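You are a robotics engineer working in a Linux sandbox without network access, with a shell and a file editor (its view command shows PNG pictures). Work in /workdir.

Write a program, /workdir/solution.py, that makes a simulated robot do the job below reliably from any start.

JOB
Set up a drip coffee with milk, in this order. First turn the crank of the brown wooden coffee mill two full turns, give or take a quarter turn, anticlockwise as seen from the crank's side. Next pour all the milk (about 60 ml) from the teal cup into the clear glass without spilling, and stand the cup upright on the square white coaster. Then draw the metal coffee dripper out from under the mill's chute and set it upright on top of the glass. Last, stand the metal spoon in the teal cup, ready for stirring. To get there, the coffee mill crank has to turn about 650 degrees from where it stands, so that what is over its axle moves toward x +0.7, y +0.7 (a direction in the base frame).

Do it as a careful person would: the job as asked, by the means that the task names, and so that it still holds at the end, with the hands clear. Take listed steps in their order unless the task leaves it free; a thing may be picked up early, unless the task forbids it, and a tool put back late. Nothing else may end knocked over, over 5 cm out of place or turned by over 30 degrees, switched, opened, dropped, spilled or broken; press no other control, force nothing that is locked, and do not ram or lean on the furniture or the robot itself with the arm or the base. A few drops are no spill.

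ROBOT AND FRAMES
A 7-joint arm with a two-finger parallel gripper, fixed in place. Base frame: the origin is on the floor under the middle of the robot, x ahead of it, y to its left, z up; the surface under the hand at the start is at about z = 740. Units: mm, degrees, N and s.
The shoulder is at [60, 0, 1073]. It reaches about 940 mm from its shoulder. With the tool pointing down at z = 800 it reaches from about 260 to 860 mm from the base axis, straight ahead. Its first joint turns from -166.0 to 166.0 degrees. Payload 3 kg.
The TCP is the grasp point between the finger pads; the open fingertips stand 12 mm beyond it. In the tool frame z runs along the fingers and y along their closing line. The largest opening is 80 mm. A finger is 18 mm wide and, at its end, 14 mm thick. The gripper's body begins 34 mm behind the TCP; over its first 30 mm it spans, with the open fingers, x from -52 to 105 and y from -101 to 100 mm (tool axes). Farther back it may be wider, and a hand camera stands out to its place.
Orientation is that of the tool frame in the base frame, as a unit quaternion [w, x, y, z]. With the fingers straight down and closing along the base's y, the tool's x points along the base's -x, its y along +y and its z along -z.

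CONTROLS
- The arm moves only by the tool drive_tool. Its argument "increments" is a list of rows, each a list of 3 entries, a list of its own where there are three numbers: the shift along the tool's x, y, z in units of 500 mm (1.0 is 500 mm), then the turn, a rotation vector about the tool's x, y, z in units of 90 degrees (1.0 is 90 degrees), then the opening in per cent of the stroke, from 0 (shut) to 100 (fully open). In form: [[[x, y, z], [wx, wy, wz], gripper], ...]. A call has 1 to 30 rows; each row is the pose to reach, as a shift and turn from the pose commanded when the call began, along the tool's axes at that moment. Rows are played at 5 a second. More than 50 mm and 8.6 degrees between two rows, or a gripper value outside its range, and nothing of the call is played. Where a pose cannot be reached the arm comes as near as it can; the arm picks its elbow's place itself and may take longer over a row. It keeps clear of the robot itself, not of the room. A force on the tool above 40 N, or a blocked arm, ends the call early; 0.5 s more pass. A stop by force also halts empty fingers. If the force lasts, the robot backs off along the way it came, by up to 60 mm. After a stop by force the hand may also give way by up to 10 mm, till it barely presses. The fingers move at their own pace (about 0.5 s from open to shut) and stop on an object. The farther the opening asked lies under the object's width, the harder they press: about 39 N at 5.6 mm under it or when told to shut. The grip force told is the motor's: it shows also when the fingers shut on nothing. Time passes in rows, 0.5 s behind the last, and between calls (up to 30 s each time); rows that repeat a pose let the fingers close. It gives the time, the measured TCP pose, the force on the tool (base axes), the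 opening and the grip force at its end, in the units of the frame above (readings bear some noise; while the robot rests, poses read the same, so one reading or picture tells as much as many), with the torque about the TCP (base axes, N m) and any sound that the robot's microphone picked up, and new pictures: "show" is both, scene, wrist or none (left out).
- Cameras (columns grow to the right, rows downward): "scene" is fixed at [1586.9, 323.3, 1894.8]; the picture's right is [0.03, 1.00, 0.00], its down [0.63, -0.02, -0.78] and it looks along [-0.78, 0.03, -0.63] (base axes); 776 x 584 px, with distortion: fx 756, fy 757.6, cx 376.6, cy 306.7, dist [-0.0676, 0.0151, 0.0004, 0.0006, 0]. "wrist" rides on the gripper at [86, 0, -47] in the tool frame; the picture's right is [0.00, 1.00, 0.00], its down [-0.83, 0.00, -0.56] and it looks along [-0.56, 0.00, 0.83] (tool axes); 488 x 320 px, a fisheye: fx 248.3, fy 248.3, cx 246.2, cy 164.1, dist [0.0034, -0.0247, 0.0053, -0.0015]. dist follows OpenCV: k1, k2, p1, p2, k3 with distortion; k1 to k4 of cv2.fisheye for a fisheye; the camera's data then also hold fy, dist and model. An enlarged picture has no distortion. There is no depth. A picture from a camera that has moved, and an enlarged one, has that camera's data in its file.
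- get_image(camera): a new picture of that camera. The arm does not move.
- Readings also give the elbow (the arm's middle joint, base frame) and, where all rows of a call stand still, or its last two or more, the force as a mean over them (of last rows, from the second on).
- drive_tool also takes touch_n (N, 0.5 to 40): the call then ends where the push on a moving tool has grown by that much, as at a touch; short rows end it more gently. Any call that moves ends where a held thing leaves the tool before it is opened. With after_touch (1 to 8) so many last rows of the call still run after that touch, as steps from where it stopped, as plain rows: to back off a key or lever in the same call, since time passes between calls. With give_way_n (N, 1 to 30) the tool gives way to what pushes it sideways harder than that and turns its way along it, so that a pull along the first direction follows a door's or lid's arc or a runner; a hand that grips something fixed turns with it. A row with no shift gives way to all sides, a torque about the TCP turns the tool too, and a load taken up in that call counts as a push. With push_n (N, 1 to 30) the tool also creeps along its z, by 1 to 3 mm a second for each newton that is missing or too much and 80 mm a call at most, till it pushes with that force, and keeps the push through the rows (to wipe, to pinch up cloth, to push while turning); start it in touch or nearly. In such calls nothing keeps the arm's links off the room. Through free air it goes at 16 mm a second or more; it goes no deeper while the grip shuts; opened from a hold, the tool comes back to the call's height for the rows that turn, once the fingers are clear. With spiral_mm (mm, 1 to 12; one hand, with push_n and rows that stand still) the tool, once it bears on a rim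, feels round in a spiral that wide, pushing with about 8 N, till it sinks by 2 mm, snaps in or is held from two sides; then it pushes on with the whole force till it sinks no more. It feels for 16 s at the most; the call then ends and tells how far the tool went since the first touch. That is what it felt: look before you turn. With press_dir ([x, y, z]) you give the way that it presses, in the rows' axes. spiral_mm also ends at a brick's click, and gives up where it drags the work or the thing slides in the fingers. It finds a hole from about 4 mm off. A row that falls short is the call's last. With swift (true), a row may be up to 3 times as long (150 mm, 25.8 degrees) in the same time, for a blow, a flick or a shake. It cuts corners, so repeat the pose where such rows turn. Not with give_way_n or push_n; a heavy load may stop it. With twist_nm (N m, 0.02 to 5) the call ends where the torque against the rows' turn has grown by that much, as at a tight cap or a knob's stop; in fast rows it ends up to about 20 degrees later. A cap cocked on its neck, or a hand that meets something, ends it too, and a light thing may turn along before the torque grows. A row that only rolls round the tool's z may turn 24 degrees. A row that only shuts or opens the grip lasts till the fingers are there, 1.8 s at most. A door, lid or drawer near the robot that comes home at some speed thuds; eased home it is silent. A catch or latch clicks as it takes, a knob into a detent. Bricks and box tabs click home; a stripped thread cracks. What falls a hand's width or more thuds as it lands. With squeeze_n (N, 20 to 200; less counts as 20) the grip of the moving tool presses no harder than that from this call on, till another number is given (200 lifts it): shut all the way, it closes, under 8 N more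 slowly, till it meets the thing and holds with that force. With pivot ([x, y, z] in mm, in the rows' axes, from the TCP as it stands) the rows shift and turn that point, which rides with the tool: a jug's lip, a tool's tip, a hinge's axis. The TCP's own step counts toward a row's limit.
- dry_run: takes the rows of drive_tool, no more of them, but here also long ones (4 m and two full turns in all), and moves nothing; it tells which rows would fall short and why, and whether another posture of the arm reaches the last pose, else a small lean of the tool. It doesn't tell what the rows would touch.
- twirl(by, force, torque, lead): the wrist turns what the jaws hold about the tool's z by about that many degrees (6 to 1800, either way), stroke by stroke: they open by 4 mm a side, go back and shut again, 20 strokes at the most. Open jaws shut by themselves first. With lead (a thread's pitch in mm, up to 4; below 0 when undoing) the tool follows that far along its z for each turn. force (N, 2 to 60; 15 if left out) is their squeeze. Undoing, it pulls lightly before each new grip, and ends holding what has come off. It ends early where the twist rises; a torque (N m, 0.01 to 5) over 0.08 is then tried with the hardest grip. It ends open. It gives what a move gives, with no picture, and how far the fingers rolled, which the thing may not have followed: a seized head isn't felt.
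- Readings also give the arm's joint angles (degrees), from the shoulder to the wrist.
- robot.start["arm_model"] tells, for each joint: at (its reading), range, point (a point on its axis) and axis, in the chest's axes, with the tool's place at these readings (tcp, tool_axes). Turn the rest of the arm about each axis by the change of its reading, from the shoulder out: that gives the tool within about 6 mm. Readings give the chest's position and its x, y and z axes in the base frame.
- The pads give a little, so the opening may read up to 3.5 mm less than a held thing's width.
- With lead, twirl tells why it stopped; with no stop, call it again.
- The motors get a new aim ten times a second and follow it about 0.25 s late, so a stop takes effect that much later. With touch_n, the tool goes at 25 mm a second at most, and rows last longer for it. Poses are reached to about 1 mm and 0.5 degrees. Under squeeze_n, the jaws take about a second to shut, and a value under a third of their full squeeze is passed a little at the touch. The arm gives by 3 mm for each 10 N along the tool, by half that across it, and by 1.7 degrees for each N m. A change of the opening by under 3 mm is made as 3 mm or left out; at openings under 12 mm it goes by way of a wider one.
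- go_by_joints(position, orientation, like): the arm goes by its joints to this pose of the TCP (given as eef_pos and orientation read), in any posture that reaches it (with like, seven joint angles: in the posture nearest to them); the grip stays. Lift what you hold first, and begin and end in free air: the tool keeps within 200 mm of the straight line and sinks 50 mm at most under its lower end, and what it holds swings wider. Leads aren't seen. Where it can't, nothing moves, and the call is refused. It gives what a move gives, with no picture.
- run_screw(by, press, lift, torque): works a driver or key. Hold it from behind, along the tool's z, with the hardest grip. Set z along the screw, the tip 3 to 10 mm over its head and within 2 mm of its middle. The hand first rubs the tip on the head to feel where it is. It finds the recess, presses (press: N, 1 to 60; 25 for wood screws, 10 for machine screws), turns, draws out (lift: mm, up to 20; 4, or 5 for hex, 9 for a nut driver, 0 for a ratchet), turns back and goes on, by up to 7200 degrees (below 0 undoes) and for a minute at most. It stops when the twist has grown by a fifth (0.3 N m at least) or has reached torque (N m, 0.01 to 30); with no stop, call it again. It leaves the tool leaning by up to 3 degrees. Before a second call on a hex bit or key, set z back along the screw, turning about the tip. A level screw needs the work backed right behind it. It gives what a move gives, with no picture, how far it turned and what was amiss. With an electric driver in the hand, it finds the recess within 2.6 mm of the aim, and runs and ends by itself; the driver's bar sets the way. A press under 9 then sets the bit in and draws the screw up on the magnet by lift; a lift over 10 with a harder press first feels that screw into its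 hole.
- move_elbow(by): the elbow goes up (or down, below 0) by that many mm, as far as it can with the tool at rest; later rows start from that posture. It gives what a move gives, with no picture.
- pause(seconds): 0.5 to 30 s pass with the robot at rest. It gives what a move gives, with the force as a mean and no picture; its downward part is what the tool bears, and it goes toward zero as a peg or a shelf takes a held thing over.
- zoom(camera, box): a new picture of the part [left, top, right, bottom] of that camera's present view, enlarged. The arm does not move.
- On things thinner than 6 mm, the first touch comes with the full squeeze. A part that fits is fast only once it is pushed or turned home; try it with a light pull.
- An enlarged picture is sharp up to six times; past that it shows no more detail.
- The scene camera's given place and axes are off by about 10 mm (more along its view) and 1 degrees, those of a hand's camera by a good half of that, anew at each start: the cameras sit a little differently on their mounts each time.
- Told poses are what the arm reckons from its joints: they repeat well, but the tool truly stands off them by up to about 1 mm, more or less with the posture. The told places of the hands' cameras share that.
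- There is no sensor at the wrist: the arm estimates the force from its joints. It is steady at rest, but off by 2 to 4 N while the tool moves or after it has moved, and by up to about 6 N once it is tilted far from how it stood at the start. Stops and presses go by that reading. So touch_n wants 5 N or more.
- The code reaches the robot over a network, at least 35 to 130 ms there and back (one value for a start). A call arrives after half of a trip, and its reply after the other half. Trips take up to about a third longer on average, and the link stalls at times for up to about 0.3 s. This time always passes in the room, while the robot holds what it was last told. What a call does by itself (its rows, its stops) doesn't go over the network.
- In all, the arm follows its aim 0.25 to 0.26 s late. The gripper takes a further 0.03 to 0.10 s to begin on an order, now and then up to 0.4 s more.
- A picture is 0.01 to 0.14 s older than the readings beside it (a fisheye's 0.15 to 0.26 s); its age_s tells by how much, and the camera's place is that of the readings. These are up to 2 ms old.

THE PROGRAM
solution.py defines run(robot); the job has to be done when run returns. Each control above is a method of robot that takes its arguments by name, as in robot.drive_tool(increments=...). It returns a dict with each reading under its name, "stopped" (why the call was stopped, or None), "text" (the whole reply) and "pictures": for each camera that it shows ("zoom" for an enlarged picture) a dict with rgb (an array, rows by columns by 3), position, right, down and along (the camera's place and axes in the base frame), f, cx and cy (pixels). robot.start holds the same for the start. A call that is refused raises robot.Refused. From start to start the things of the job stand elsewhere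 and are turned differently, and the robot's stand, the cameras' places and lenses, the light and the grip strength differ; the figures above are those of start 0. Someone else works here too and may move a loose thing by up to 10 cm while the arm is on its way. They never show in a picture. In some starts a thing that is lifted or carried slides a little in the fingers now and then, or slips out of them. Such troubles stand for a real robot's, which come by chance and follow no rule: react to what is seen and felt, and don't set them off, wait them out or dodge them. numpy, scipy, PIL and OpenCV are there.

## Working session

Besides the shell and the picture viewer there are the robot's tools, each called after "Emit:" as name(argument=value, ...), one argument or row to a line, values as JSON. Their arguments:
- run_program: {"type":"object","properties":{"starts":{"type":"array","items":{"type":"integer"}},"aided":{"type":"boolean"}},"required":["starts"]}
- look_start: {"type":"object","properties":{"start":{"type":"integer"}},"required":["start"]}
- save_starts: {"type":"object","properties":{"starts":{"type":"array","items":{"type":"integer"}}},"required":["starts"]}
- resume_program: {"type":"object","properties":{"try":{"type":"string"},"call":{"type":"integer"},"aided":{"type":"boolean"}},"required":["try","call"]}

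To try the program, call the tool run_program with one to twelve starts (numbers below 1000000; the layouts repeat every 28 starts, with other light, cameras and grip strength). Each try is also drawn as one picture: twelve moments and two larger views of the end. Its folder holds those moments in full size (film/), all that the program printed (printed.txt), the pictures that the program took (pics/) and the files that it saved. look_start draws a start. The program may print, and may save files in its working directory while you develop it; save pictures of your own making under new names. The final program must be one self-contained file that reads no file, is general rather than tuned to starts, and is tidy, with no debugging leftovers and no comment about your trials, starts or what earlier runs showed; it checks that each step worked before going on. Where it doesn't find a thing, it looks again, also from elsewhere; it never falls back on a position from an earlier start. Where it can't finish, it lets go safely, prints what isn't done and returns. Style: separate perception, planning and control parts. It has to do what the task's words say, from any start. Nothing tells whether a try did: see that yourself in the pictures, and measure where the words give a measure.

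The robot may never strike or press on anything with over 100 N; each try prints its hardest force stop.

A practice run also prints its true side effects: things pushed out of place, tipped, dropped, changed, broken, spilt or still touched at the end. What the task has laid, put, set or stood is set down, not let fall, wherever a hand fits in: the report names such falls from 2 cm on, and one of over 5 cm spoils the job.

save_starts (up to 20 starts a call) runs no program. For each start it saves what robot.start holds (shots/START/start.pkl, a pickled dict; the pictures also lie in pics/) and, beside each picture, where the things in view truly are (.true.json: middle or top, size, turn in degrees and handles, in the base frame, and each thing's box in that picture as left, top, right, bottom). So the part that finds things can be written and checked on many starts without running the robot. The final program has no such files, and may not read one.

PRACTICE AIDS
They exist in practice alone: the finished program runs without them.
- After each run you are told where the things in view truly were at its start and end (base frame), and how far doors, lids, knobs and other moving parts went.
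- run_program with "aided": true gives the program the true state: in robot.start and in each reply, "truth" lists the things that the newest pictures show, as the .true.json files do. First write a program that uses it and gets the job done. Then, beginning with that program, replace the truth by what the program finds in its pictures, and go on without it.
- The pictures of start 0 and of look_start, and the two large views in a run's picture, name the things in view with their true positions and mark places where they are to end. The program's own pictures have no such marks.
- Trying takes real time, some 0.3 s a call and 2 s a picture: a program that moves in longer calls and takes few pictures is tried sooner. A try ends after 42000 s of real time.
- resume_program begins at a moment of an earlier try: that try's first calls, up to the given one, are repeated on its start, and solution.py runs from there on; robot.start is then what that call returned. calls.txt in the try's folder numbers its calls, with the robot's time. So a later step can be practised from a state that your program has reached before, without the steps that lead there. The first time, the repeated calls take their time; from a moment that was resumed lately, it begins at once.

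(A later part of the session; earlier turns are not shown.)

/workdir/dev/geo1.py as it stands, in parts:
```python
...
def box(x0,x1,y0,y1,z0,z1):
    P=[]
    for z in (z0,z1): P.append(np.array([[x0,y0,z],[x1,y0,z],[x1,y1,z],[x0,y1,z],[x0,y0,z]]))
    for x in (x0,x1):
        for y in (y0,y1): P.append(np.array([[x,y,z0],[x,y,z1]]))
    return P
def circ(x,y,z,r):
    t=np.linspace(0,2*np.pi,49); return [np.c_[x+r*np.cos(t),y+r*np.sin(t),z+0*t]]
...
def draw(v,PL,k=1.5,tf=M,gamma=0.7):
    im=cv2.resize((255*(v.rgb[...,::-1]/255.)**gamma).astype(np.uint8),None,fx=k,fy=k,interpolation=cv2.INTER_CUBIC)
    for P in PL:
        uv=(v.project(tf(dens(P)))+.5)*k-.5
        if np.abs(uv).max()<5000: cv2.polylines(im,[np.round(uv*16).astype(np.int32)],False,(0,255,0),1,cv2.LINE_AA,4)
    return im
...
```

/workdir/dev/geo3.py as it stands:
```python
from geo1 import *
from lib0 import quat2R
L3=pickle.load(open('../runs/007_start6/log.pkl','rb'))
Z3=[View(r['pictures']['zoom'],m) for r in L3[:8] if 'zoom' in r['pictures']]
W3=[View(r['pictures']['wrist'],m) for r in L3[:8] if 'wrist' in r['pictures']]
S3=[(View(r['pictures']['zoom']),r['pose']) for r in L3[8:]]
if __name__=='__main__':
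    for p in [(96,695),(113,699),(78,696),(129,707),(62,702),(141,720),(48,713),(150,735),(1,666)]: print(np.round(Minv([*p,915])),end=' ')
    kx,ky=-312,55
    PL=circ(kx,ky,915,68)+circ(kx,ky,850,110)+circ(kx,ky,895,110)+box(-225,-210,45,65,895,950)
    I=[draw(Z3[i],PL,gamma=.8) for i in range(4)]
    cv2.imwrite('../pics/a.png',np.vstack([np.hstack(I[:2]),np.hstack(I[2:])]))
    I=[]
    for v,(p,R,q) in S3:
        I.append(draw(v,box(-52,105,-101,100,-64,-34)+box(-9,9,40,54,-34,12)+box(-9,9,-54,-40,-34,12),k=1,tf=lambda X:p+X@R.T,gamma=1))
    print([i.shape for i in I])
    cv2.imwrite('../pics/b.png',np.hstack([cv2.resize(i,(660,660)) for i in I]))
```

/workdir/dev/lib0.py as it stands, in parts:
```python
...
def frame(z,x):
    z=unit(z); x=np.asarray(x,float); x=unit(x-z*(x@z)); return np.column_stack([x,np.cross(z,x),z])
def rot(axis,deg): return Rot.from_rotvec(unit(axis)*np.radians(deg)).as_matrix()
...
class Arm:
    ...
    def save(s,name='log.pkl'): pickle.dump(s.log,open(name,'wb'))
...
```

View /workdir/pics/a.png

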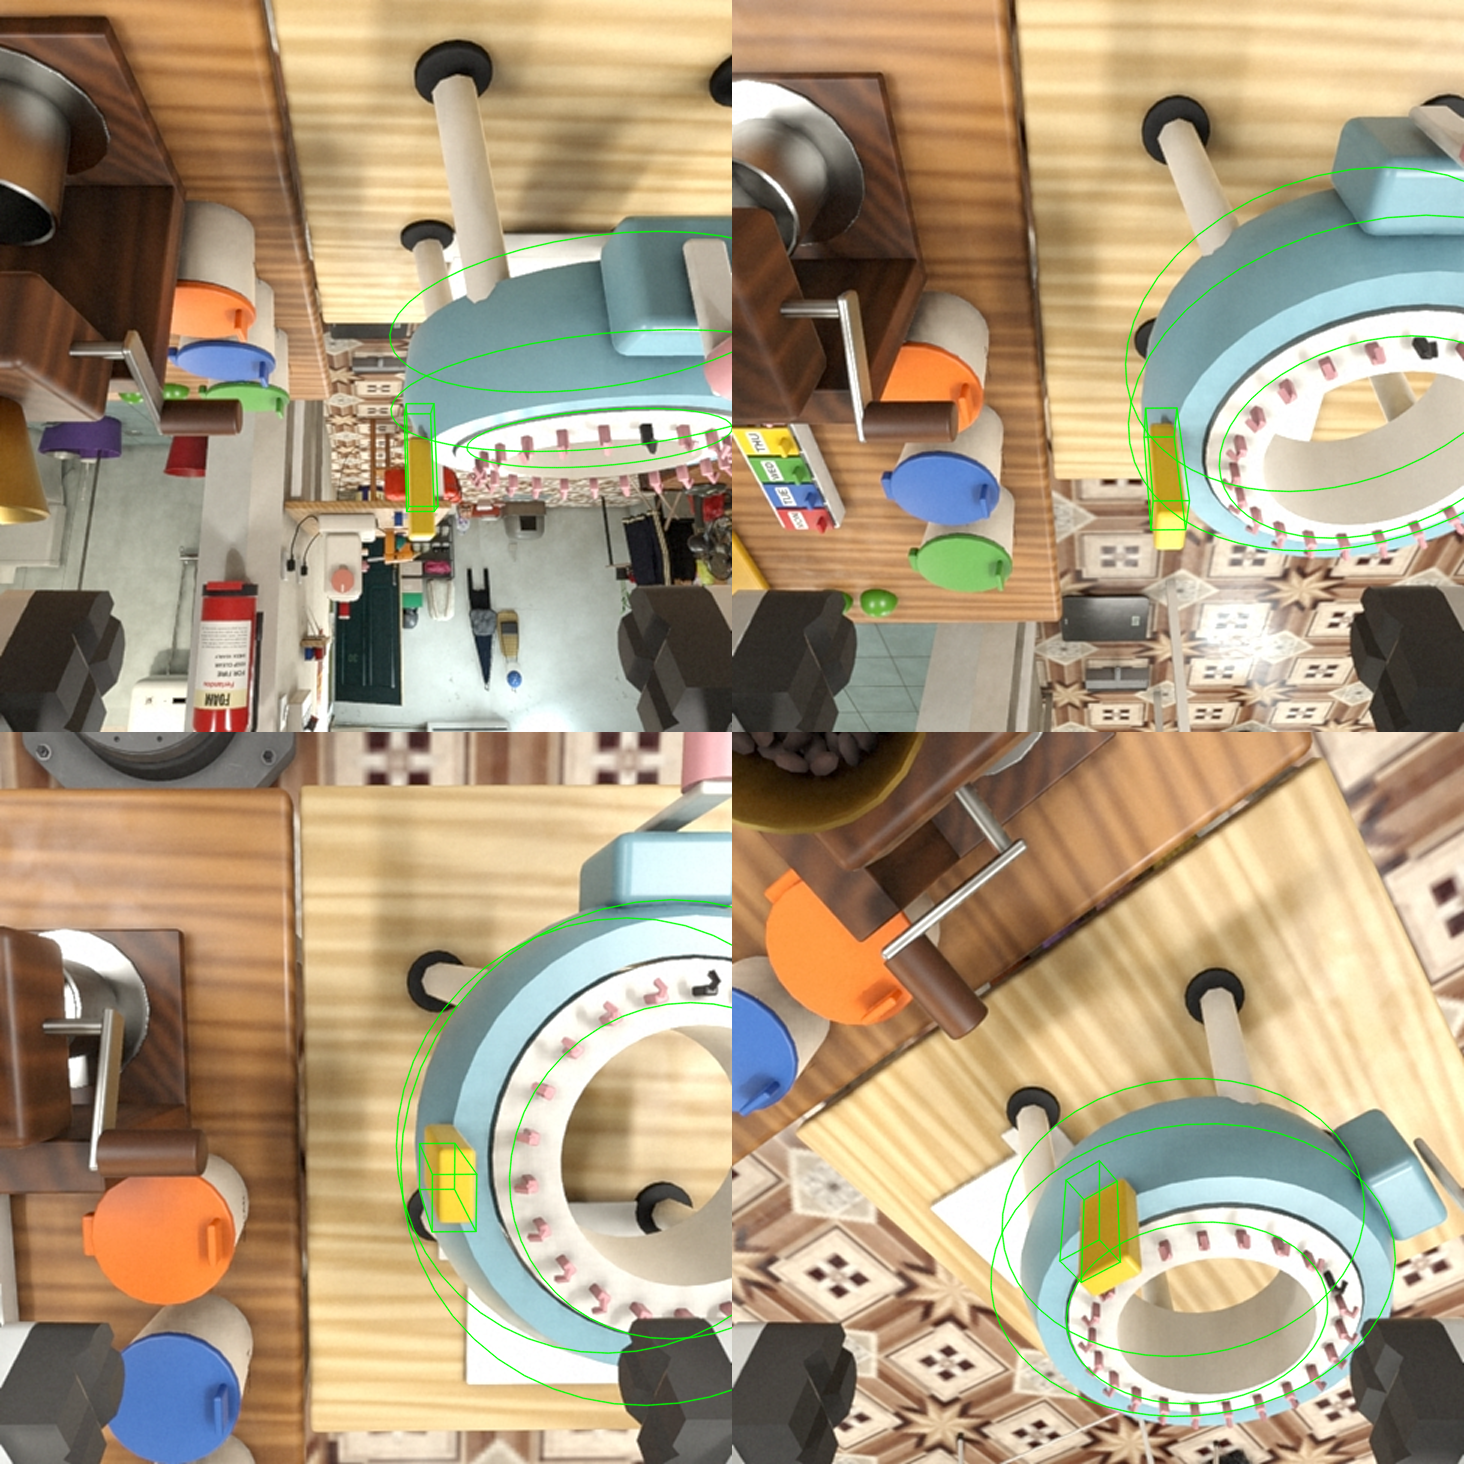

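View /workdir/pics/b.png

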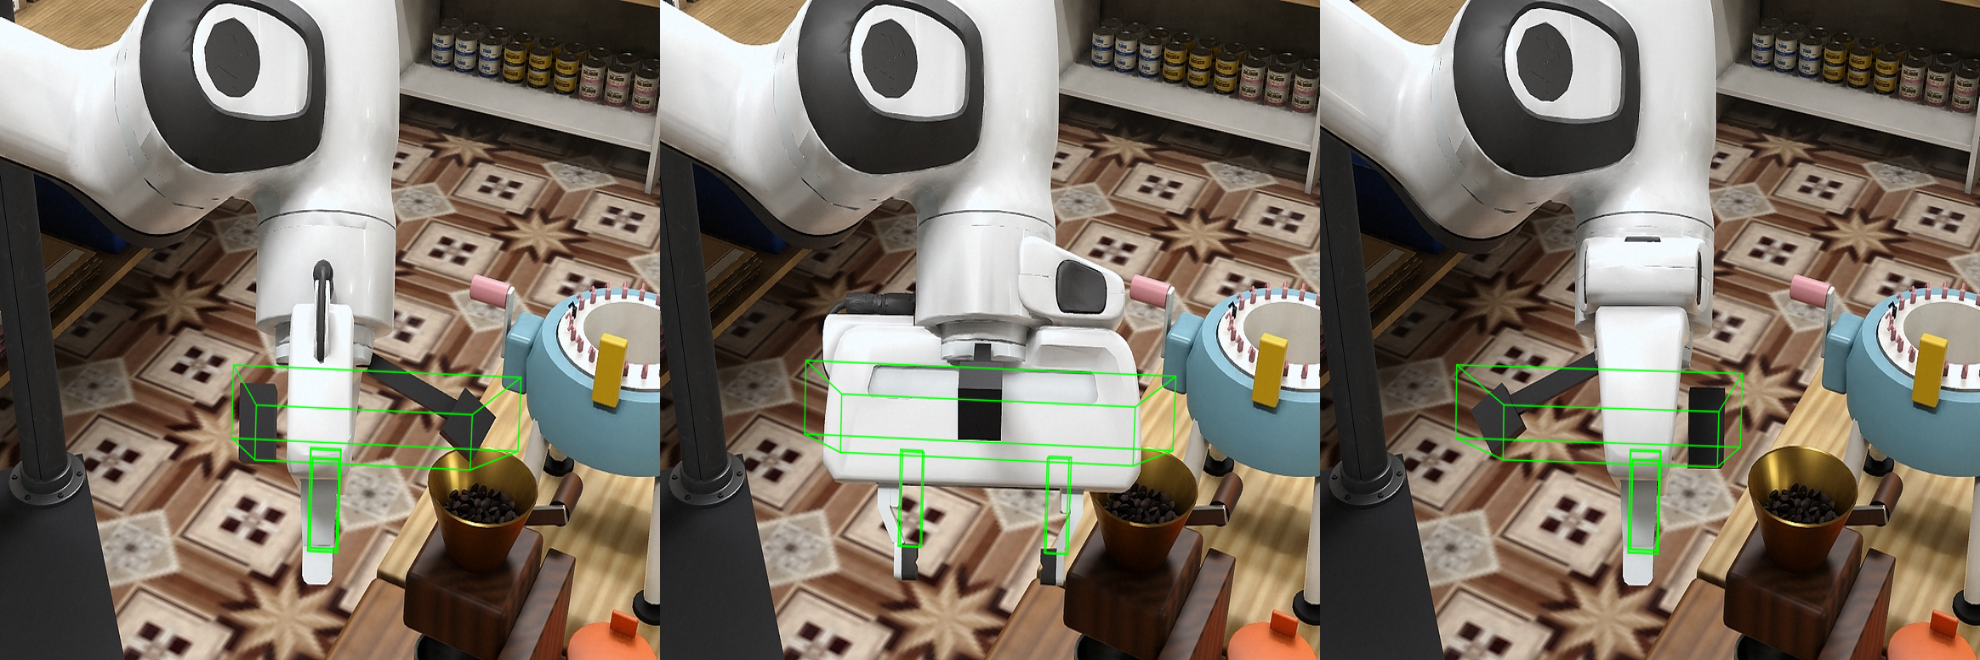

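```bash
cd /workdir/dev; cat > geo4.py <<'E'
from geo3 import *
kx,ky=-315,50
PL=circ(kx,ky,860,97)+circ(kx,ky,893,102)+circ(kx,ky,912,92)+box(-228,-214,38,62,905,964)+box(-338,-282,-78,-45,858,902)
for sx in(-1,1):
  for sy in (-1,1): PL+=circ(kx+sx*75,ky+sy*75,742,18)
I=[draw(Z3[i],PL,gamma=.8,k=1) for i in range(4)]
top=np.hstack(I)
# hand: shift the scene camera so that the fingertips line up
I=[]
for (v,(p,R,q)),tips in zip(S3,[None,None,None]):
    v.c=v.c+np.array([-8,27])*776/660*np.array([1,584/776])
    PLh=box(-20,20,-101,101,-100,-34)+box(-52,-30,-20,20,-84,-37)+box(-9,9,40,54,-34,12)+box(-9,9,-54,-40,-34,12)+box(70,105,-14,14,-70,-34)+circ(0,0,-110,44)+circ(0,0,-170,44)
    I.append(draw(v,PLh,k=1,tf=lambda X:p+X@R.T,gamma=1)[150:560,130:720])
bot=np.hstack(I)
W=np.zeros((top.shape[0]+bot.shape[0],max(top.shape[1],bot.shape[1]),3),np.uint8); W[:488,:top.shape[1]]=top; W[488:,:bot.shape[1]]=bot
cv2.imwrite('../pics/a.png',W)
E
python3 geo4.py
```

```text
(no output)
```

View /workdir/pics/a.png

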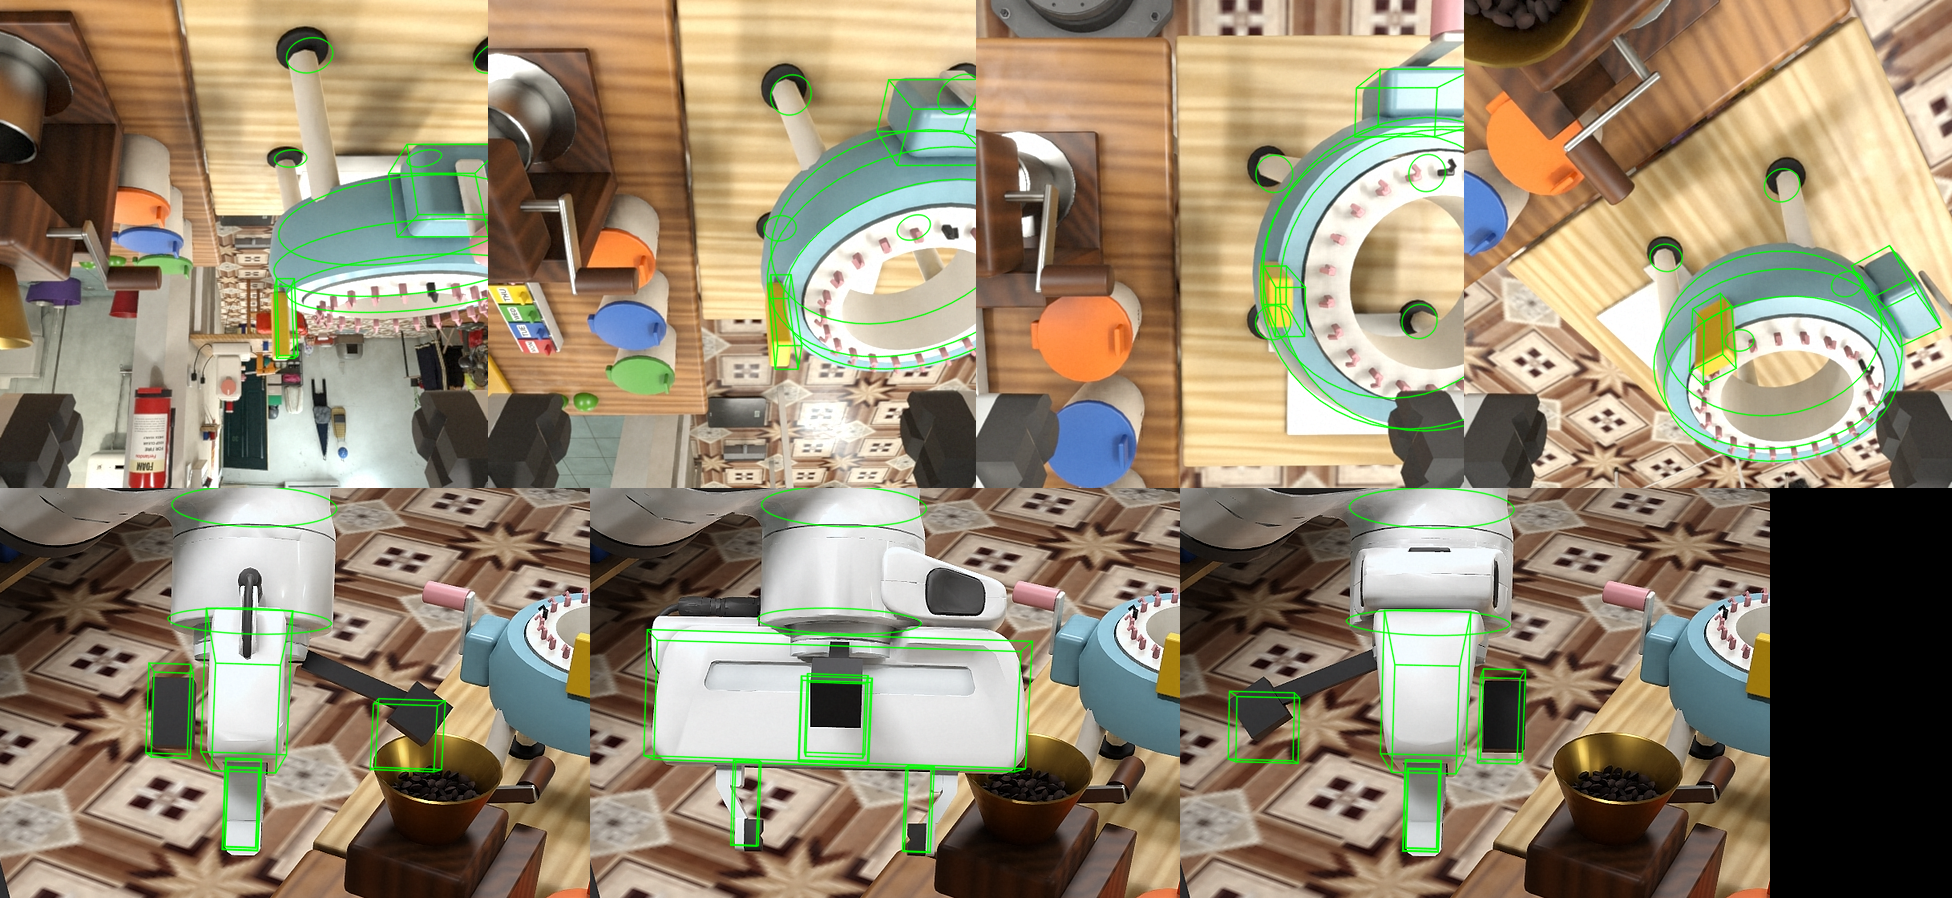

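```bash
cd /workdir/dev; cat > crank_search.py <<'E'
import numpy as np, itertools
from lib0 import rot,unit,frame
def sbox(P,lo,hi):
    lo,hi=np.array(lo,float),np.array(hi,float); q=np.abs(P-(lo+hi)/2)-(hi-lo)/2
    return np.linalg.norm(np.maximum(q,0),axis=-1)+np.minimum(q.max(-1),0)
def scyl(P,x,y,r,z0,z1):
    a=np.hypot(P[...,0]-x,P[...,1]-y)-r; b=np.abs(P[...,2]-(z0+z1)/2)-(z1-z0)/2
    return np.hypot(np.maximum(a,0),np.maximum(b,0))+np.minimum(np.maximum(a,b),0)
def scone(P):
    r=np.hypot(P[...,0],P[...,1]); a=(r-(22+(P[...,2]-905)*23/52))*.91; b=np.abs(P[...,2]-931)-26
    return np.hypot(np.maximum(a,0),np.maximum(b,0))+np.minimum(np.maximum(a,b),0)
def static(P):
    return dict(table=P[...,2]-740,base=sbox(P,(-70,-65,740),(70,70,752)),wall=sbox(P,(-70,48,740),(70,70,875)),head=sbox(P,(-50,-45,865),(50,45,905)),hopper=scone(P),
      drip=scyl(P,0,-15,32,752,812),axle=sbox(P,(-76,-9,878),(-50,-1,886)),pot=scyl(P,-70,115,42,740,820),
      knit=scyl(P,-310,45,101,858,913),needles=scyl(P,-310,45,68,858,932),guide=sbox(P,(-228,33,900),(-213,58,965)),gear=sbox(P,(-340,-88,856),(-280,-45,904)),kcr=sbox(P,(-322,-125,870),(-298,-80,936)),leg=scyl(P,-241,-24,14,740,860))
def surf(lo,hi,st=8):
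    ax=[np.linspace(a,b,max(2,int(np.ceil((b-a)/st))+1)) for a,b in zip(lo,hi)]
    G=np.stack(np.meshgrid(*ax,indexing='ij'),-1).reshape(-1,3)
    return G[((G==lo)|(G==hi)).any(1)]
def cyl(r,z0,z1,st=10):
    return np.array([[r*np.cos(t),r*np.sin(t),z] for t in np.linspace(0,2*np.pi,24,endpoint=False) for z in np.arange(z0,z1+1,st)])
camR=np.array([[-.8278,0,-.5611],[0,1,0],[-.5611,0,.8278]]).T
HAND=np.vstack([surf((-20,-101,-100),(20,101,-36),10),surf((-52,-21,-84),(-30,21,-38)),surf((-14,-14,-26),(14,14,0),7)@camR.T+[86,0,-48],np.linspace((25,0,-88),(88,0,-56),8),cyl(44,-167,-107),cyl(52,-255,-175),surf((-32,40,-145),(32,88,-108),12),surf((-32,-88,-145),(32,-40,-108),12)])
FING=np.vstack([surf((-9,9,-10),(9,24,12),6),surf((-9,-24,-10),(9,-9,12),6),surf((-11,9,-34),(11,36,-14),8),surf((-11,-36,-34),(11,-9,-14),8)])
PTS=np.vstack([HAND,FING])
def orient(theta,phi,psi,side):
    d=np.array([0,np.sin(np.radians(phi)),-np.cos(np.radians(phi))]); z=d*np.cos(np.radians(theta))+np.array([1,0,0])*np.sin(np.radians(theta))
    return frame(z,[side,0,0])@rot([0,0,1],psi)
def clear(a,R,u=-110,detail=False):
    s,c=np.sin(np.radians(a)),np.cos(np.radians(a)); k=np.array([u,-5+55*s,882+55*c]); P=k+PTS@R.T
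    D=static(P); Q=P-[0,-5,882]; Q=np.c_[Q[:,0],Q[:,1]*s+Q[:,2]*c,Q[:,1]*c-Q[:,2]*s]
    D['arm']=sbox(Q,(-81,-8,-8),(-75,63,8))
    D={n:d.min() for n,d in D.items()}
    return sorted((round(d),n) for n,d in D.items())[:3] if detail else min(D.values())
if __name__=='__main__':
    A=np.arange(0,360,30)
    grid=[(th,ph,ps,sd) for sd,ths in((1,range(15,61,5)),(-1,range(-15,46,7))) for th in ths for ph in range(-30,91,15) for ps in (-30,-15,0,15,30)]
    C=np.array([[clear(a,orient(*g)) for a in A] for g in grid])
    np.save('C.npy',C); G=np.array(grid)
    for name,sel in (('psi0',G[:,2]==0),('all',G[:,2]<99)):
        idx=np.where(sel)[0]; o=idx[np.argsort(-C[idx].min(1))[:5]]
        print(name); [print(grid[i],np.round(C[i]).astype(int)) for i in o]
        for sd in (1,-1):
            idx=np.where(sel&(G[:,3]==sd))[0]
            print([(int(a),grid[idx[C[idx,j].argmax()]][:3],round(C[idx,j].max())) for j,a in enumerate(A)])
E
time python3 crank_search.py
```

```text
psi0
(35, 45, 0, 1) [15 15 13  7  4  3 12 15 15 15 15 15]
(35, 60, 0, 1) [15 15 13 10  1  2  9 15 15 15 15 15]
(30, 15, 0, 1) [15 15 15  3  0  3 -1  9 15 15 15 15]
(25, 0, 0, 1) [16 16 16  7  1 -1  0  2  6 13 16 16]
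(-1, 60, 0, -1) [17 10  8 -2 -2 -2  7 12 19 19 19 19]
[(0, (15, 90, 0), 17), (30, (15, -30, 0), 17), (60, (15, -30, 0), 17), (90, (15, -30, 0), 17), (120, (15, -30, 0), 17), (150, (35, 45, 0), 3), (180, (20, 60, 0), 13), (210, (15, 45, 0), 17), (240, (15, 15, 0), 17), (270, (15, 90, 0), 17), (300, (15, 60, 0), 17), (330, (15, 30, 0), 17)]
[(0, (6, 0, 0), 19), (30, (6, 75, 0), 16), (60, (-15, -30, 0), 16), (90, (-8, -30, 0), 13), (120, (-8, -15, 0), 0), (150, (34, 60, 0), 4), (180, (6, 60, 0), 7), (210, (6, 60, 0), 19), (240, (-1, 75, 0), 20), (270, (-1, 45, 0), 20), (300, (-1, 15, 0), 20), (330, (-1, 75, 0), 20)]
all
(35, 45, 15, 1) [12 12 13  8  4  5 12 10 10 11 12 13]
(35, 45, 0, 1) [15 15 13  7  4  3 12 15 15 15 15 15]
(35, 30, 15, 1) [12 12 12  5  4  3 12 11 10 10 12 12]
(35, 30, 30, 1) [8 8 9 2 2 4 8 6 6 6 8 9]
(30, 30, 30, 1) [9 8 9 9 1 5 9 6 6 6 8 9]
[(0, (15, 90, 0), 17), (30, (15, -30, 0), 17), (60, (15, -30, 0), 17), (90, (15, -30, 0), 17), (120, (15, -30, 0), 17), (150, (20, -30, -15), 12), (180, (25, 45, 15), 13), (210, (15, 45, 0), 17), (240, (15, 15, 0), 17), (270, (15, 90, 0), 17), (300, (15, 60, 0), 17), (330, (15, 30, 0), 17)]
[(0, (6, 0, 0), 19), (30, (6, 75, 15), 16), (60, (-1, -30, 15), 16), (90, (-8, -30, 15), 14), (120, (34, 90, -15), 10), (150, (27, 75, -30), 8), (180, (6, 60, -15), 12), (210, (6, 60, 0), 19), (240, (-1, 75, 0), 20), (270, (-1, 45, 0), 20), (300, (-1, 15, 0), 20), (330, (-1, 75, 0), 20)]
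real	0m16.927s
user	0m17.038s
sys	0m0.060s
```

```bash
cd /workdir/dev; cat > cs2.py <<'E'
from crank_search import *
from scipy.optimize import minimize
for a in (90,105,120,135,150,165,180): print(a,clear(a,orient(35,45,0,1),detail=True))
A=np.arange(0,360,15)
for u in (-108,-112,-115):
  for psi_free in (0,1):
    best=None
    for x0 in [(35,45,0),(30,20,0),(40,60,0),(25,-20,0)]:
        r=minimize(lambda x:-min(clear(a,orient(x[0],x[1],x[2]*psi_free,1),u) for a in A),x0,method='Nelder-Mead',options=dict(initial_simplex=np.array(x0)+np.r_[np.zeros((1,3)),np.diag([4,10,10])],maxfev=120))
        if best is None or r.fun<best.fun: best=r
    print(u,psi_free,np.round(best.x,1),round(-best.fun,1))
for a in (90,105,120,135,150,165,180):
    out=[]
    for x0 in [(35,45,0),(15,-20,0),(40,65,0),(20,10,0)]:
        r=minimize(lambda x:-clear(a,orient(x[0],x[1],0,1),-112),x0[:2],method='Nelder-Mead',options=dict(initial_simplex=np.array(x0[:2])+np.r_[np.zeros((1,2)),np.diag([4,10])],maxfev=80))
        out.append((np.round(r.x).tolist(),round(-r.fun)))
    print(a,out)
E
time python3 cs2.py
```

```text
90 [(7, 'hopper'), (10, 'knit'), (12, 'guide')]
105 [(8, 'knit'), (9, 'guide'), (11, 'hopper')]
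120 [(4, 'head'), (6, 'guide'), (6, 'knit')]
135 [(3, 'head'), (4, 'guide'), (7, 'knit')]
150 [(3, 'head'), (10, 'guide'), (11, 'kcr')]
165 [(3, 'head'), (8, 'kcr'), (15, 'arm')]
180 [(12, 'kcr'), (13, 'head'), (15, 'arm')]
-108 0 [ 36.7  44.8 -12.9] 3.7
-108 1 [35.7 40.4 25.4] 5.0
-112 0 [35.  48.4 15.3] 5.0
-112 1 [32.3 33.6 29.8] 6.0
-115 0 [33.5 53.2 16.3] 5.7
-115 1 [33.  59.3 19.9] 5.6
90 [([32.0, 57.0], 12), ([1.0, -42.0], 22), ([32.0, 56.0], 12), ([1.0, -41.0], 22)]
105 [([31.0, 48.0], 10), ([4.0, -35.0], 21), ([43.0, 64.0], -9), ([4.0, -35.0], 21)]
120 [([35.0, 53.0], 6), ([14.0, -30.0], 19), ([43.0, 57.0], -9), ([16.0, -24.0], 19)]
135 [([36.0, 49.0], 6), ([22.0, -27.0], 15), ([35.0, 79.0], 8), ([29.0, 20.0], 3)]
150 [([36.0, 45.0], 6), ([24.0, -28.0], 4), ([34.0, 67.0], 9), ([28.0, 12.0], 4)]
165 [([33.0, 58.0], 13), ([27.0, -65.0], 7), ([33.0, 58.0], 13), ([28.0, 6.0], 4)]
180 [([27.0, 55.0], 18), ([29.0, 1.0], 4), ([27.0, 55.0], 18), ([29.0, 1.0], 4)]
real	1m36.031s
user	1m36.073s
sys	0m0.072s
```

```bash
cd /workdir/dev; cat > lib1.py <<'E'
import numpy as np, pickle, cv2
from scipy.spatial.transform import Rotation as Rot
UP=np.array([0,0,1.])
def unit(v):
    v=np.asarray(v,float); return v/np.linalg.norm(v)
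def quat2R(q): return Rot.from_quat([q[1],q[2],q[3],q[0]]).as_matrix()
def R2quat(R):
    x,y,z,w=Rot.from_matrix(R).as_quat(); return [float(w),float(x),float(y),float(z)]
def frame(z,x):
    z=unit(z); x=np.asarray(x,float); x=unit(x-z*(x@z)); return np.column_stack([x,np.cross(z,x),z])
def rot(axis,deg): return Rot.from_rotvec(unit(axis)*np.radians(deg)).as_matrix()
def heading(deg): return np.array([np.cos(np.radians(deg)),np.sin(np.radians(deg)),0])
class Kin:
    def __init__(s,start):
        m=start['arm_model']; C=np.array(start['chest axes']).T; c=np.array(start['chest position'])
        s.q0=np.radians(m['at']); s.lim=np.radians(m['range']); s.pt=np.array(m['point'])@C.T+c
        s.ax=np.array([unit(C@a) for a in m['axis']]); s.tcp=C@m['tcp']+c
        U,_,Vt=np.linalg.svd(C@np.array(m['tool_axes']).T); s.R=U@Vt
        s.K=np.array([np.cross(np.eye(3),a) for a in s.ax])
    def fk(s,q):
        q=np.atleast_2d(q); n=len(q); R=np.tile(np.eye(3),(n,1,1)); t=np.zeros((n,3)); P=np.empty((n,7,3)); A=np.empty((n,7,3))
        for j in range(7):
            P[:,j]=R@s.pt[j]+t; A[:,j]=R@s.ax[j]; d=(q[:,j]-s.q0[j])[:,None,None]
            R=R@(np.eye(3)+np.sin(d)*s.K[j]+(1-np.cos(d))*(s.K[j]@s.K[j])); t=P[:,j]-R@s.pt[j]
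        return R@s.tcp+t,R@s.R,P,A
    def ik(s,p,R,q,iters=30,home=None):
        q=np.array(np.atleast_2d(q),float)
        for i in range(iters):
            p1,R1,P,A=s.fk(q)
            e=np.c_[(p-p1)/400,Rot.from_matrix(R@R1.transpose(0,2,1)).as_rotvec()]
            J=np.concatenate([np.cross(A,p1[:,None]-P)/400,A],2)
            Ji=J@np.linalg.inv(J.transpose(0,2,1)@J+1e-3*np.eye(6))
            dq=(Ji@e[...,None])[...,0]
            if home is not None and i<iters-5:
                g=home(q); dq+=g-(Ji@(J.transpose(0,2,1)@g[...,None]))[...,0]
            dq/=np.maximum(1,np.abs(dq).max(1)/.4)[:,None]
            q=np.clip(q+dq,s.lim[:,0],s.lim[:,1])
        return q,np.linalg.norm(e,axis=1)*400
    def best(s,p,R):
        rng=np.random.default_rng(0); q=np.radians([np.degrees(np.arctan2(p[1],p[0])),0,0,110,0,70,-45])+rng.normal(size=(24,7))*[.4,.3,.3,.3,.8,.4,1.2]
        mid=s.lim.mean(1); half=(s.lim[:,1]-s.lim[:,0])/2
        q,e=s.ik(p,R,np.clip(q,*s.lim.T),60,lambda q:-.3*((q-mid)/half)**5-.2*q*[0,0,1,0,0,0,0])
        c=(((q-mid)/half)**6).sum(1)+.3*q[:,2]**2+e
        return np.degrees(q[c.argmin()]),e[c.argmin()]
class Arm:
    def __init__(s,robot):
        s.r=robot; s.take(robot.start); s.sync(); s.grip=100.0 if robot.start['width']>75 else 0.0; s.log=[]
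        s.kin=Kin(robot.start) if 'arm_model' in robot.start else None
    def sync(s): s.cp,s.cR=s.p,s.R
    def take(s,rep):
        s.rep=rep; s.p=np.array(rep['eef_pos'],float); s.R=quat2R(rep['orientation']); s.q=np.array(rep['joint angles'])
        return rep
    def path(s,poses,step=40,turn=7.5):
        out=[]; p,R=s.cp,s.cR
        for p2,R2 in poses:
            p2=np.asarray(p2,float)
            rv=Rot.from_matrix(R.T@R2).as_rotvec()
            n=max(1,int(np.ceil(max(np.linalg.norm(p2-p)/step,np.degrees(np.linalg.norm(rv))/turn))))
            for i in range(1,n+1): out.append((p+(p2-p)*i/n,R@Rot.from_rotvec(rv*i/n).as_matrix()))
            p,R=p2,R2
        return out
    def rows(s,pts):
        return [[(s.cR.T@(p-s.cp)/500).tolist(),(np.degrees(Rot.from_matrix(s.cR.T@R).as_rotvec())/90).tolist(),s.grip] for p,R in pts]
    def say(s,tag=''):
        rep=s.rep
        print(tag,'t',rep['t'],'at',s.p,'err',np.round(s.p-s.cp,1),'%.1f'%np.degrees(Rot.from_matrix(s.R.T@s.cR).magnitude()),'q',np.round(s.q).astype(int),'F',rep['wrist_force'],'T',rep['ft_torque'],'w',rep['width'],rep['finger_force'])
    def move(s,*poses,step=40,turn=7.5,tag='',**kw):
        pts=s.path(poses,step,turn)
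        while pts:
            n=min(20 if turn>5 else 30,len(pts))
            rep=s.take(s.r.drive_tool(increments=s.rows(pts[:n]),**kw)); s.cp,s.cR=pts[n-1]; pts=pts[n:]
            extra=[l for l in rep['text'].split('\n') if l.split(':')[0] not in ('t','eef_pos','orientation','wrist_force','ft_torque','width','finger_force','joint angles','elbow','chest position','chest axes')]
            if extra: print('   TEXT',extra)
            if rep['stopped'] or np.linalg.norm(s.p-s.cp)>12: s.say('STOP '+tag); s.sync(); return rep
        if tag is not None: s.say(tag)
        return rep
    def jaw(s,mm,**kw):
        s.grip=mm/.8; return s.move((s.cp,s.cR),(s.cp,s.cR),tag='jaw',**kw)
    def joints(s,p,R,like=None):
        if like is None: like,e=s.kin.best(p,R)
        s.take(s.r.go_by_joints(position=[float(x) for x in p],orientation=R2quat(R),like=[float(x) for x in like])); s.cp,s.cR=np.array(p),R; s.say('joints %s'%np.round(like))
    def pic(s,cam='wrist',box=None):
        rep=s.r.zoom(camera=cam,box=box) if box else s.r.get_image(camera=cam)
        s.log.append(dict(rep)); s.log[-1]['pose']=(s.p,s.R,s.q); return rep
    def scene_zoom(s,X,w=100):
        sc=s.r.start['pictures']['scene']; d=np.asarray(X)-sc['position']
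        c=np.array([sc['cx']+sc['f']*(d@sc['right'])/(d@sc['along']),sc['cy']+sc['f']*(d@sc['down'])/(d@sc['along'])]); c=np.clip(c,[w*4/3,w],[775-w*4/3,583-w])
        return s.pic('scene',[int(c[0]-w*4/3),int(c[1]-w),int(c[0]+w*4/3),int(c[1]+w)])
    def save(s,name='log.pkl'): pickle.dump(s.log,open(name,'wb'))
CAM_P=np.array([86,0,-48.])
def look_pose(target,dist,azim,elev):
    h=heading(azim); along=h*np.cos(np.radians(elev))-UP*np.sin(np.radians(elev)); right=np.cross(UP,h)
    e=np.radians(elev+34.2); z=h*np.cos(e)-UP*np.sin(e); R=np.column_stack([np.cross(right,z),right,z])
    return np.asarray(target,float)-along*dist-R@CAM_P,R
def things(rep): return {t['name']:t for t in rep['truth']}
E
cat > t_crank.py <<'E'
def run(robot):
    a=Arm(robot); T=things(robot.start)
    d=T['coffee dripper']; A=rot(UP,d['yaw']); H=np.array(d['centre'])*[1,1,0]+A@[0,15,0]
    def M(*X): return H+A@X
    def orient(theta,phi):
        d=np.array([0,np.sin(np.radians(phi)),-np.cos(np.radians(phi))]); z=d*np.cos(np.radians(theta))+np.array([1,0,0])*np.sin(np.radians(theta))
        return A@frame(z,[1,0,0])
    def knob(an): return M(-111,-5+55*np.sin(np.radians(an)),882+55*np.cos(np.radians(an)))
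    R=orient(34,52); back=-A@[0,np.sin(np.radians(52)),-np.cos(np.radians(52))]
    pre=knob(70)+back*70
    a.move((a.p*[1,1,0]+UP*1150,a.R))
    a.joints(pre*[1,1,0]+UP*1120,R)
    a.jaw(45)
    a.move((pre,R)); a.pic('wrist')
    a.move((knob(70)-2*R[:,2],R),step=15,touch_n=8); a.pic('wrist'); a.scene_zoom(M(-100,0,900),80)
    a.jaw(0,squeeze_n=20); a.pic('wrist',[166,160,326,320])
    an=70
    for k in range(12):
        rep=a.move(*[(knob(an+i)-2*R[:,2],R) for i in range(5,31,5)],tag='a=%d'%(an+30)); an+=30
        rep=a.pic('wrist',[166,160,326,320]); print('   true',things(rep).get('coffee mill crank',{}).get('now'),'F mill',np.round(A.T@a.rep['wrist_force'],1))
        if k in (1,2): a.scene_zoom(M(-100,0,900),80)
        if a.rep['stopped']: break
    a.jaw(45); a.move((a.cp+back*70,R)); a.take(robot.pause(seconds=2))
    a.save()
E
cat lib1.py t_crank.py > ../solution.py
```

```text
(no output)
```

Emit:
run_program(
  starts=[8],
  aided=true,
)

```text
start 8: the program ran to its end; ended at 34 s after 31 calls; force stops 0; side effects: none; picture: runs/008_start8/film.png
truly, at the start (base frame, mm): coffee mill crank middle [311.0, 524.0, 897.0], turned to 70.0 degrees (shut 0.0, open 360.0); tooth mug middle [561.0, 184.0, 790.0], turned -11.0 degrees; glass middle [571.0, 350.0, 788.0], turned 150.0 degrees; blank coaster middle [702.0, 228.0, 742.0], turned 134.0 degrees; coffee dripper middle [339.0, 424.0, 782.0], turned -45.0 degrees; spoon middle [481.0, 141.0, 745.0], turned -45.0 degrees; noodle pot middle [792.0, 28.0, 880.0], turned 45.0 degrees; camping stove knob middle [736.0, -113.0, 776.0], turned to 0.0 degrees (shut 0.0, open 160.0); coffee mill hopper middle [350.0, 435.0, 930.0], turned to 0.0 degrees (shut 0.0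, open 5.0)
truly, at the end (base frame, mm): coffee mill crank middle [264.0, 490.0, 898.0], turned to 292.4 degrees (shut 0.0, open 360.0); tooth mug middle [561.0, 184.0, 790.0], turned -11.0 degrees; glass middle [571.0, 350.0, 788.0], turned 150.0 degrees; blank coaster middle [702.0, 228.0, 742.0], turned 134.0 degrees; coffee dripper middle [344.0, 436.0, 782.0], turned -52.0 degrees; spoon middle [481.0, 141.0, 745.0], turned -45.0 degrees; coffee mill hopper middle [356.0, 446.0, 930.0], turned to 0.0 degrees (shut 0.0, open 5.0); knitting machine needle four middle [167.0, 624.0, 915.0], slid to -0.0 (shut 0.0, open 24.0); knitting machine needle five middle [184.0, 628.0, 915.0], slid to -0.0 (shut 0.0, open 24.0); knitting machine needle three middle [149.0, 625.0, 915.0], slid to -0.0 (shut 0.0, open 24.0); knitting machine needle six middle [200.0, 636.0, 915.0], slid to -0.0 (shut 0.0, open 24.0); knitting machine crank middle [58.0, 582.0, 918.0], turned to 0.0 degrees (shut 0.0, open 360.0); knitting machine needle two middle [133.0, 631.0, 915.0], slid to -0.0 (shut 0.0, open 24.0); knitting machine needle seven middle [212.0, 649.0, 915.0], slid to -0.0 (shut 0.0, open 24.0); knitting machine needle one middle [119.0, 642.0, 915.0], slid to -0.0 (shut 0.0, open 24.0); coffee mill middle [357.0, 447.0, 822.0], turned -52.0 degrees
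truly, parts that move: coffee mill crank turns from 0 (shut) to 360 (open) degrees: 70 at the start, 70 to 292.4 on the way, 292.4 at the end; camping stove knob turns from 0 (shut) to 160 (open) degrees: 0 at the start, 0 to 0 on the way, 0 at the end; coffee mill hopper turns from 0 (shut) to 5 (open) degrees: 0 at the start, 0 to 0 on the way, 0 at the end; knitting machine needle six slides from 0 (shut) to 24 (open) mm: -0 at the start, -0 to -0 on the way, -0 at the end; knitting machine needle five slides from 0 (shut) to 24 (open) mm: -0 at the start, -0 to -0 on the way, -0 at the end; knitting machine needle seven slides from 0 (shut) to 24 (open) mm: -0 at the start, -0 to -0 on the way, -0 at the end; knitting machine needle four slides from 0 (shut) to 24 (open) mm: -0 at the start, -0 to -0 on the way, -0 at the end; knitting machine needle eight slides from 0 (shut) to 24 (open) mm: -0 at the start, -0 to -0 on the way, -0 at the end
0 t 14.7 at [306.1 549.4 874.6] err [1.9 1.7 1.1] 0.1 q [ 77  27   1 120 -86  56  27] F [5.7, 8.2, 3.2] T [-0.18, 0.2, -0.22] w 19.4 18.6
   true 97.1 F mill [-1.8  9.8  3.2]
   TEXT ["joints allow a turn about the tool's z of: [80.0, -240.0]"]
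a=130 t 16.6 at [297.4 540.7 848.9] err [1.7 1.5 1.2] 0.1 q [ 77  29   1 121 -87  56  31] F [6.4, 7.6, 3.2] T [-0.38, 0.48, -0.36] w 19.7 18.5
   true 127.3 F mill [-0.8  9.9  3.2]
   TEXT ["joints allow a turn about the tool's z of: [80.0, -240.0]"]
a=160 t 18.7 at [280.6 523.9 832.3] err [1.4 1.2 1. ] 0.2 q [ 78  30   1 124 -88  57  34] F [6.9, 6.9, 3.5] T [-0.3, 0.4, -0.34] w 19.4 18.4
   true 157.8 F mill [-0.   9.8  3.5]
   TEXT ["joints allow a turn about the tool's z of: [80.0, -240.0]"]
a=190 t 20.8 at [260.3 503.7 830.1] err [1.2 1.  1.2] 0.2 q [ 80  27   2 128 -88  58  37] F [5.4, 6.1, 3.4] T [-0.27, 0.06, -0.39] w 19.4 18.2
   true 185.6 F mill [-0.5  8.1  3.4]
   TEXT ["joints allow a turn about the tool's z of: [80.0, -240.0]"]
a=220 t 22.7 at [241.8 485.2 840.2] err [ 0.9  0.8 -0.7] 0.2 q [ 80  24   4 132 -86  59  38] F [5.7, 6.3, 0.1] T [-0.18, 0.26, -0.22] w 19.4 17.7
   true 211.7 F mill [-0.4  8.5  0.1]
   TEXT ["joints allow a turn about the tool's z of: [80.0, -240.0]"]
a=250 t 24.7 at [226.7 472.8 863.2] err [-2.6 -0.1 -1. ] 0.4 q [ 81  19   5 136 -84  60  36] F [-3.2, 3.8, 0.1] T [-0.18, 0.27, -0.5] w 19.2 18.1
   true 241.0 F mill [-4.9  0.4  0.1]
   TEXT ["joints allow a turn about the tool's z of: [80.0, -240.0]"]
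a=280 t 26.7 at [223.  471.6 892.4] err [-4.6  0.5 -0.2] 0.5 q [ 81  14   6 137 -82  60  33] F [-6.3, 3.4, -1.1] T [-0.16, 0.16, -0.37] w 18.7 15.5
   true 270.4 F mill [-6.9 -2.1 -1.1]
   TEXT ["joints allow a turn about the tool's z of: [90.0, -230.0]", 'stopped in row 6: the held thing left the tool; the commanded pose is now the measured one']
STOP a=310 t 28.8 at [234.5 479.9 919.9] err [-1.6  0.3  1.5] 0.4 q [ 80  11   5 137 -81  60  29] F [1.1, 2.4, 1.7] T [-0.12, 0.26, -0.27] w 0.0 5.5
   true 292.4 F mill [-0.9  2.5  1.7]
   TEXT ['mean force: [2.32, 2.47, 1.39]', "joints allow a turn about the tool's z of: [90.0, -230.0]"]
jaw t 30.3 at [234.2 480.1 919.9] err [-0.3  0.2  0. ] 0.2 q [ 80  11   6 137 -81  60  29] F [2.3, 2.5, 1.5] T [-0.15, 0.33, -0.35] w 45.4 0.1
   TEXT ["joints allow a turn about the tool's z of: [90.0, -230.0]"]
 t 31.3 at [195.6 441.2 962.9] err [ 0.1  0.3 -0.1] 0.1 q [ 82   0   9 144 -74  63  26] F [1.3, 2.1, -0.5] T [-0.13, -0.03, -0.28] w 45.4 0.0
```

```bash
cd /workdir/dev; grep -v "joints allow" ../runs/008_start8/printed.txt | head -9 | cut -c1-220; cat > mont.py <<'E'
import pickle,cv2,sys,glob,numpy as np
def mont(ims,cols,h=None,out='/workdir/pics/a.png'):
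    h=h or max(i.shape[0] for i in ims); ims=[cv2.resize(i,(int(i.shape[1]*h/i.shape[0]),h),interpolation=cv2.INTER_AREA) for i in ims]
    rows=[np.hstack(ims[i:i+cols]) for i in range(0,len(ims),cols)]; w=max(r.shape[1] for r in rows)
    cv2.imwrite(out,np.vstack([np.pad(r,((0,0),(0,w-r.shape[1]),(0,0))) for r in rows])[...,::-1])
if __name__=='__main__':
    L=pickle.load(open(glob.glob('/workdir/runs/%03d_*/log.pkl'%int(sys.argv[1]))[0],'rb'))
    ims=[list(r['pictures'].values())[0]['rgb'] for r in L]
    if len(sys.argv)>4: ims=[ims[i] for i in eval(sys.argv[4])]
    print(len(L)); mont(ims,int(sys.argv[2]),int(sys.argv[3]))
E
python3 mont.py 8 5 300
```

```text
 t 1.0 at [ 462.1   30.5 1149.9] err [ 0.1 -0.1 -0.1] 0.1 q [  3 -28   1 135   0  73   4] F [0.5, 1.3, -0.8] T [-0.15, -0.09, 0.12] w 79.9 0.1
joints [ 79.  -6.   3. 128. -68.  65.   1.] t 4.2 at [ 264.7  507.2 1120.2] err [-0.4  0.1  0.2] 0.1 q [ 78  -6   5 128 -68  65   1] F [2.2, 2.1, -0.1] T [-0.02, 0.07, -0.3] w 79.9 0.0
jaw t 5.4 at [ 264.9  507.1 1120.2] err [-0.2 -0.   0.2] 0.1 q [ 78  -6   5 128 -68  65   1] F [2.1, 2.0, -0.3] T [-0.03, 0.06, -0.29] w 45.1 0.0
 t 7.0 at [264.6 506.8 943.9] err [-0.5 -0.3 -0. ] 0.2 q [ 76  12   6 131 -81  60  24] F [1.5, 2.7, 2.3] T [-0.1, 0.27, -0.4] w 45.1 0.1
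 t 10.5 at [302.5 545.7 901.7] err [ 0.1 -0.3 -0.1] 0.3 q [ 77  23   1 122 -84  56  25] F [0.5, 2.0, 0.6] T [-0.13, -0.04, -0.25] w 45.1 0.1
jaw t 12.7 at [302.3 545.8 902.2] err [-0.1 -0.2  0.4] 0.1 q [ 77  23   1 122 -84  56  25] F [0.6, 1.7, 0.6] T [-0.18, 0.0, -0.19] w 19.4 18.5
a=100 t 14.7 at [306.1 549.4 874.6] err [1.9 1.7 1.1] 0.1 q [ 77  27   1 120 -86  56  27] F [5.7, 8.2, 3.2] T [-0.18, 0.2, -0.22] w 19.4 18.6
   true 97.1 F mill [-1.8  9.8  3.2]
a=130 t 16.6 at [297.4 540.7 848.9] err [1.7 1.5 1.2] 0.1 q [ 77  29   1 121 -87  56  31] F [6.4, 7.6, 3.2] T [-0.38, 0.48, -0.36] w 19.7 18.5
14
```

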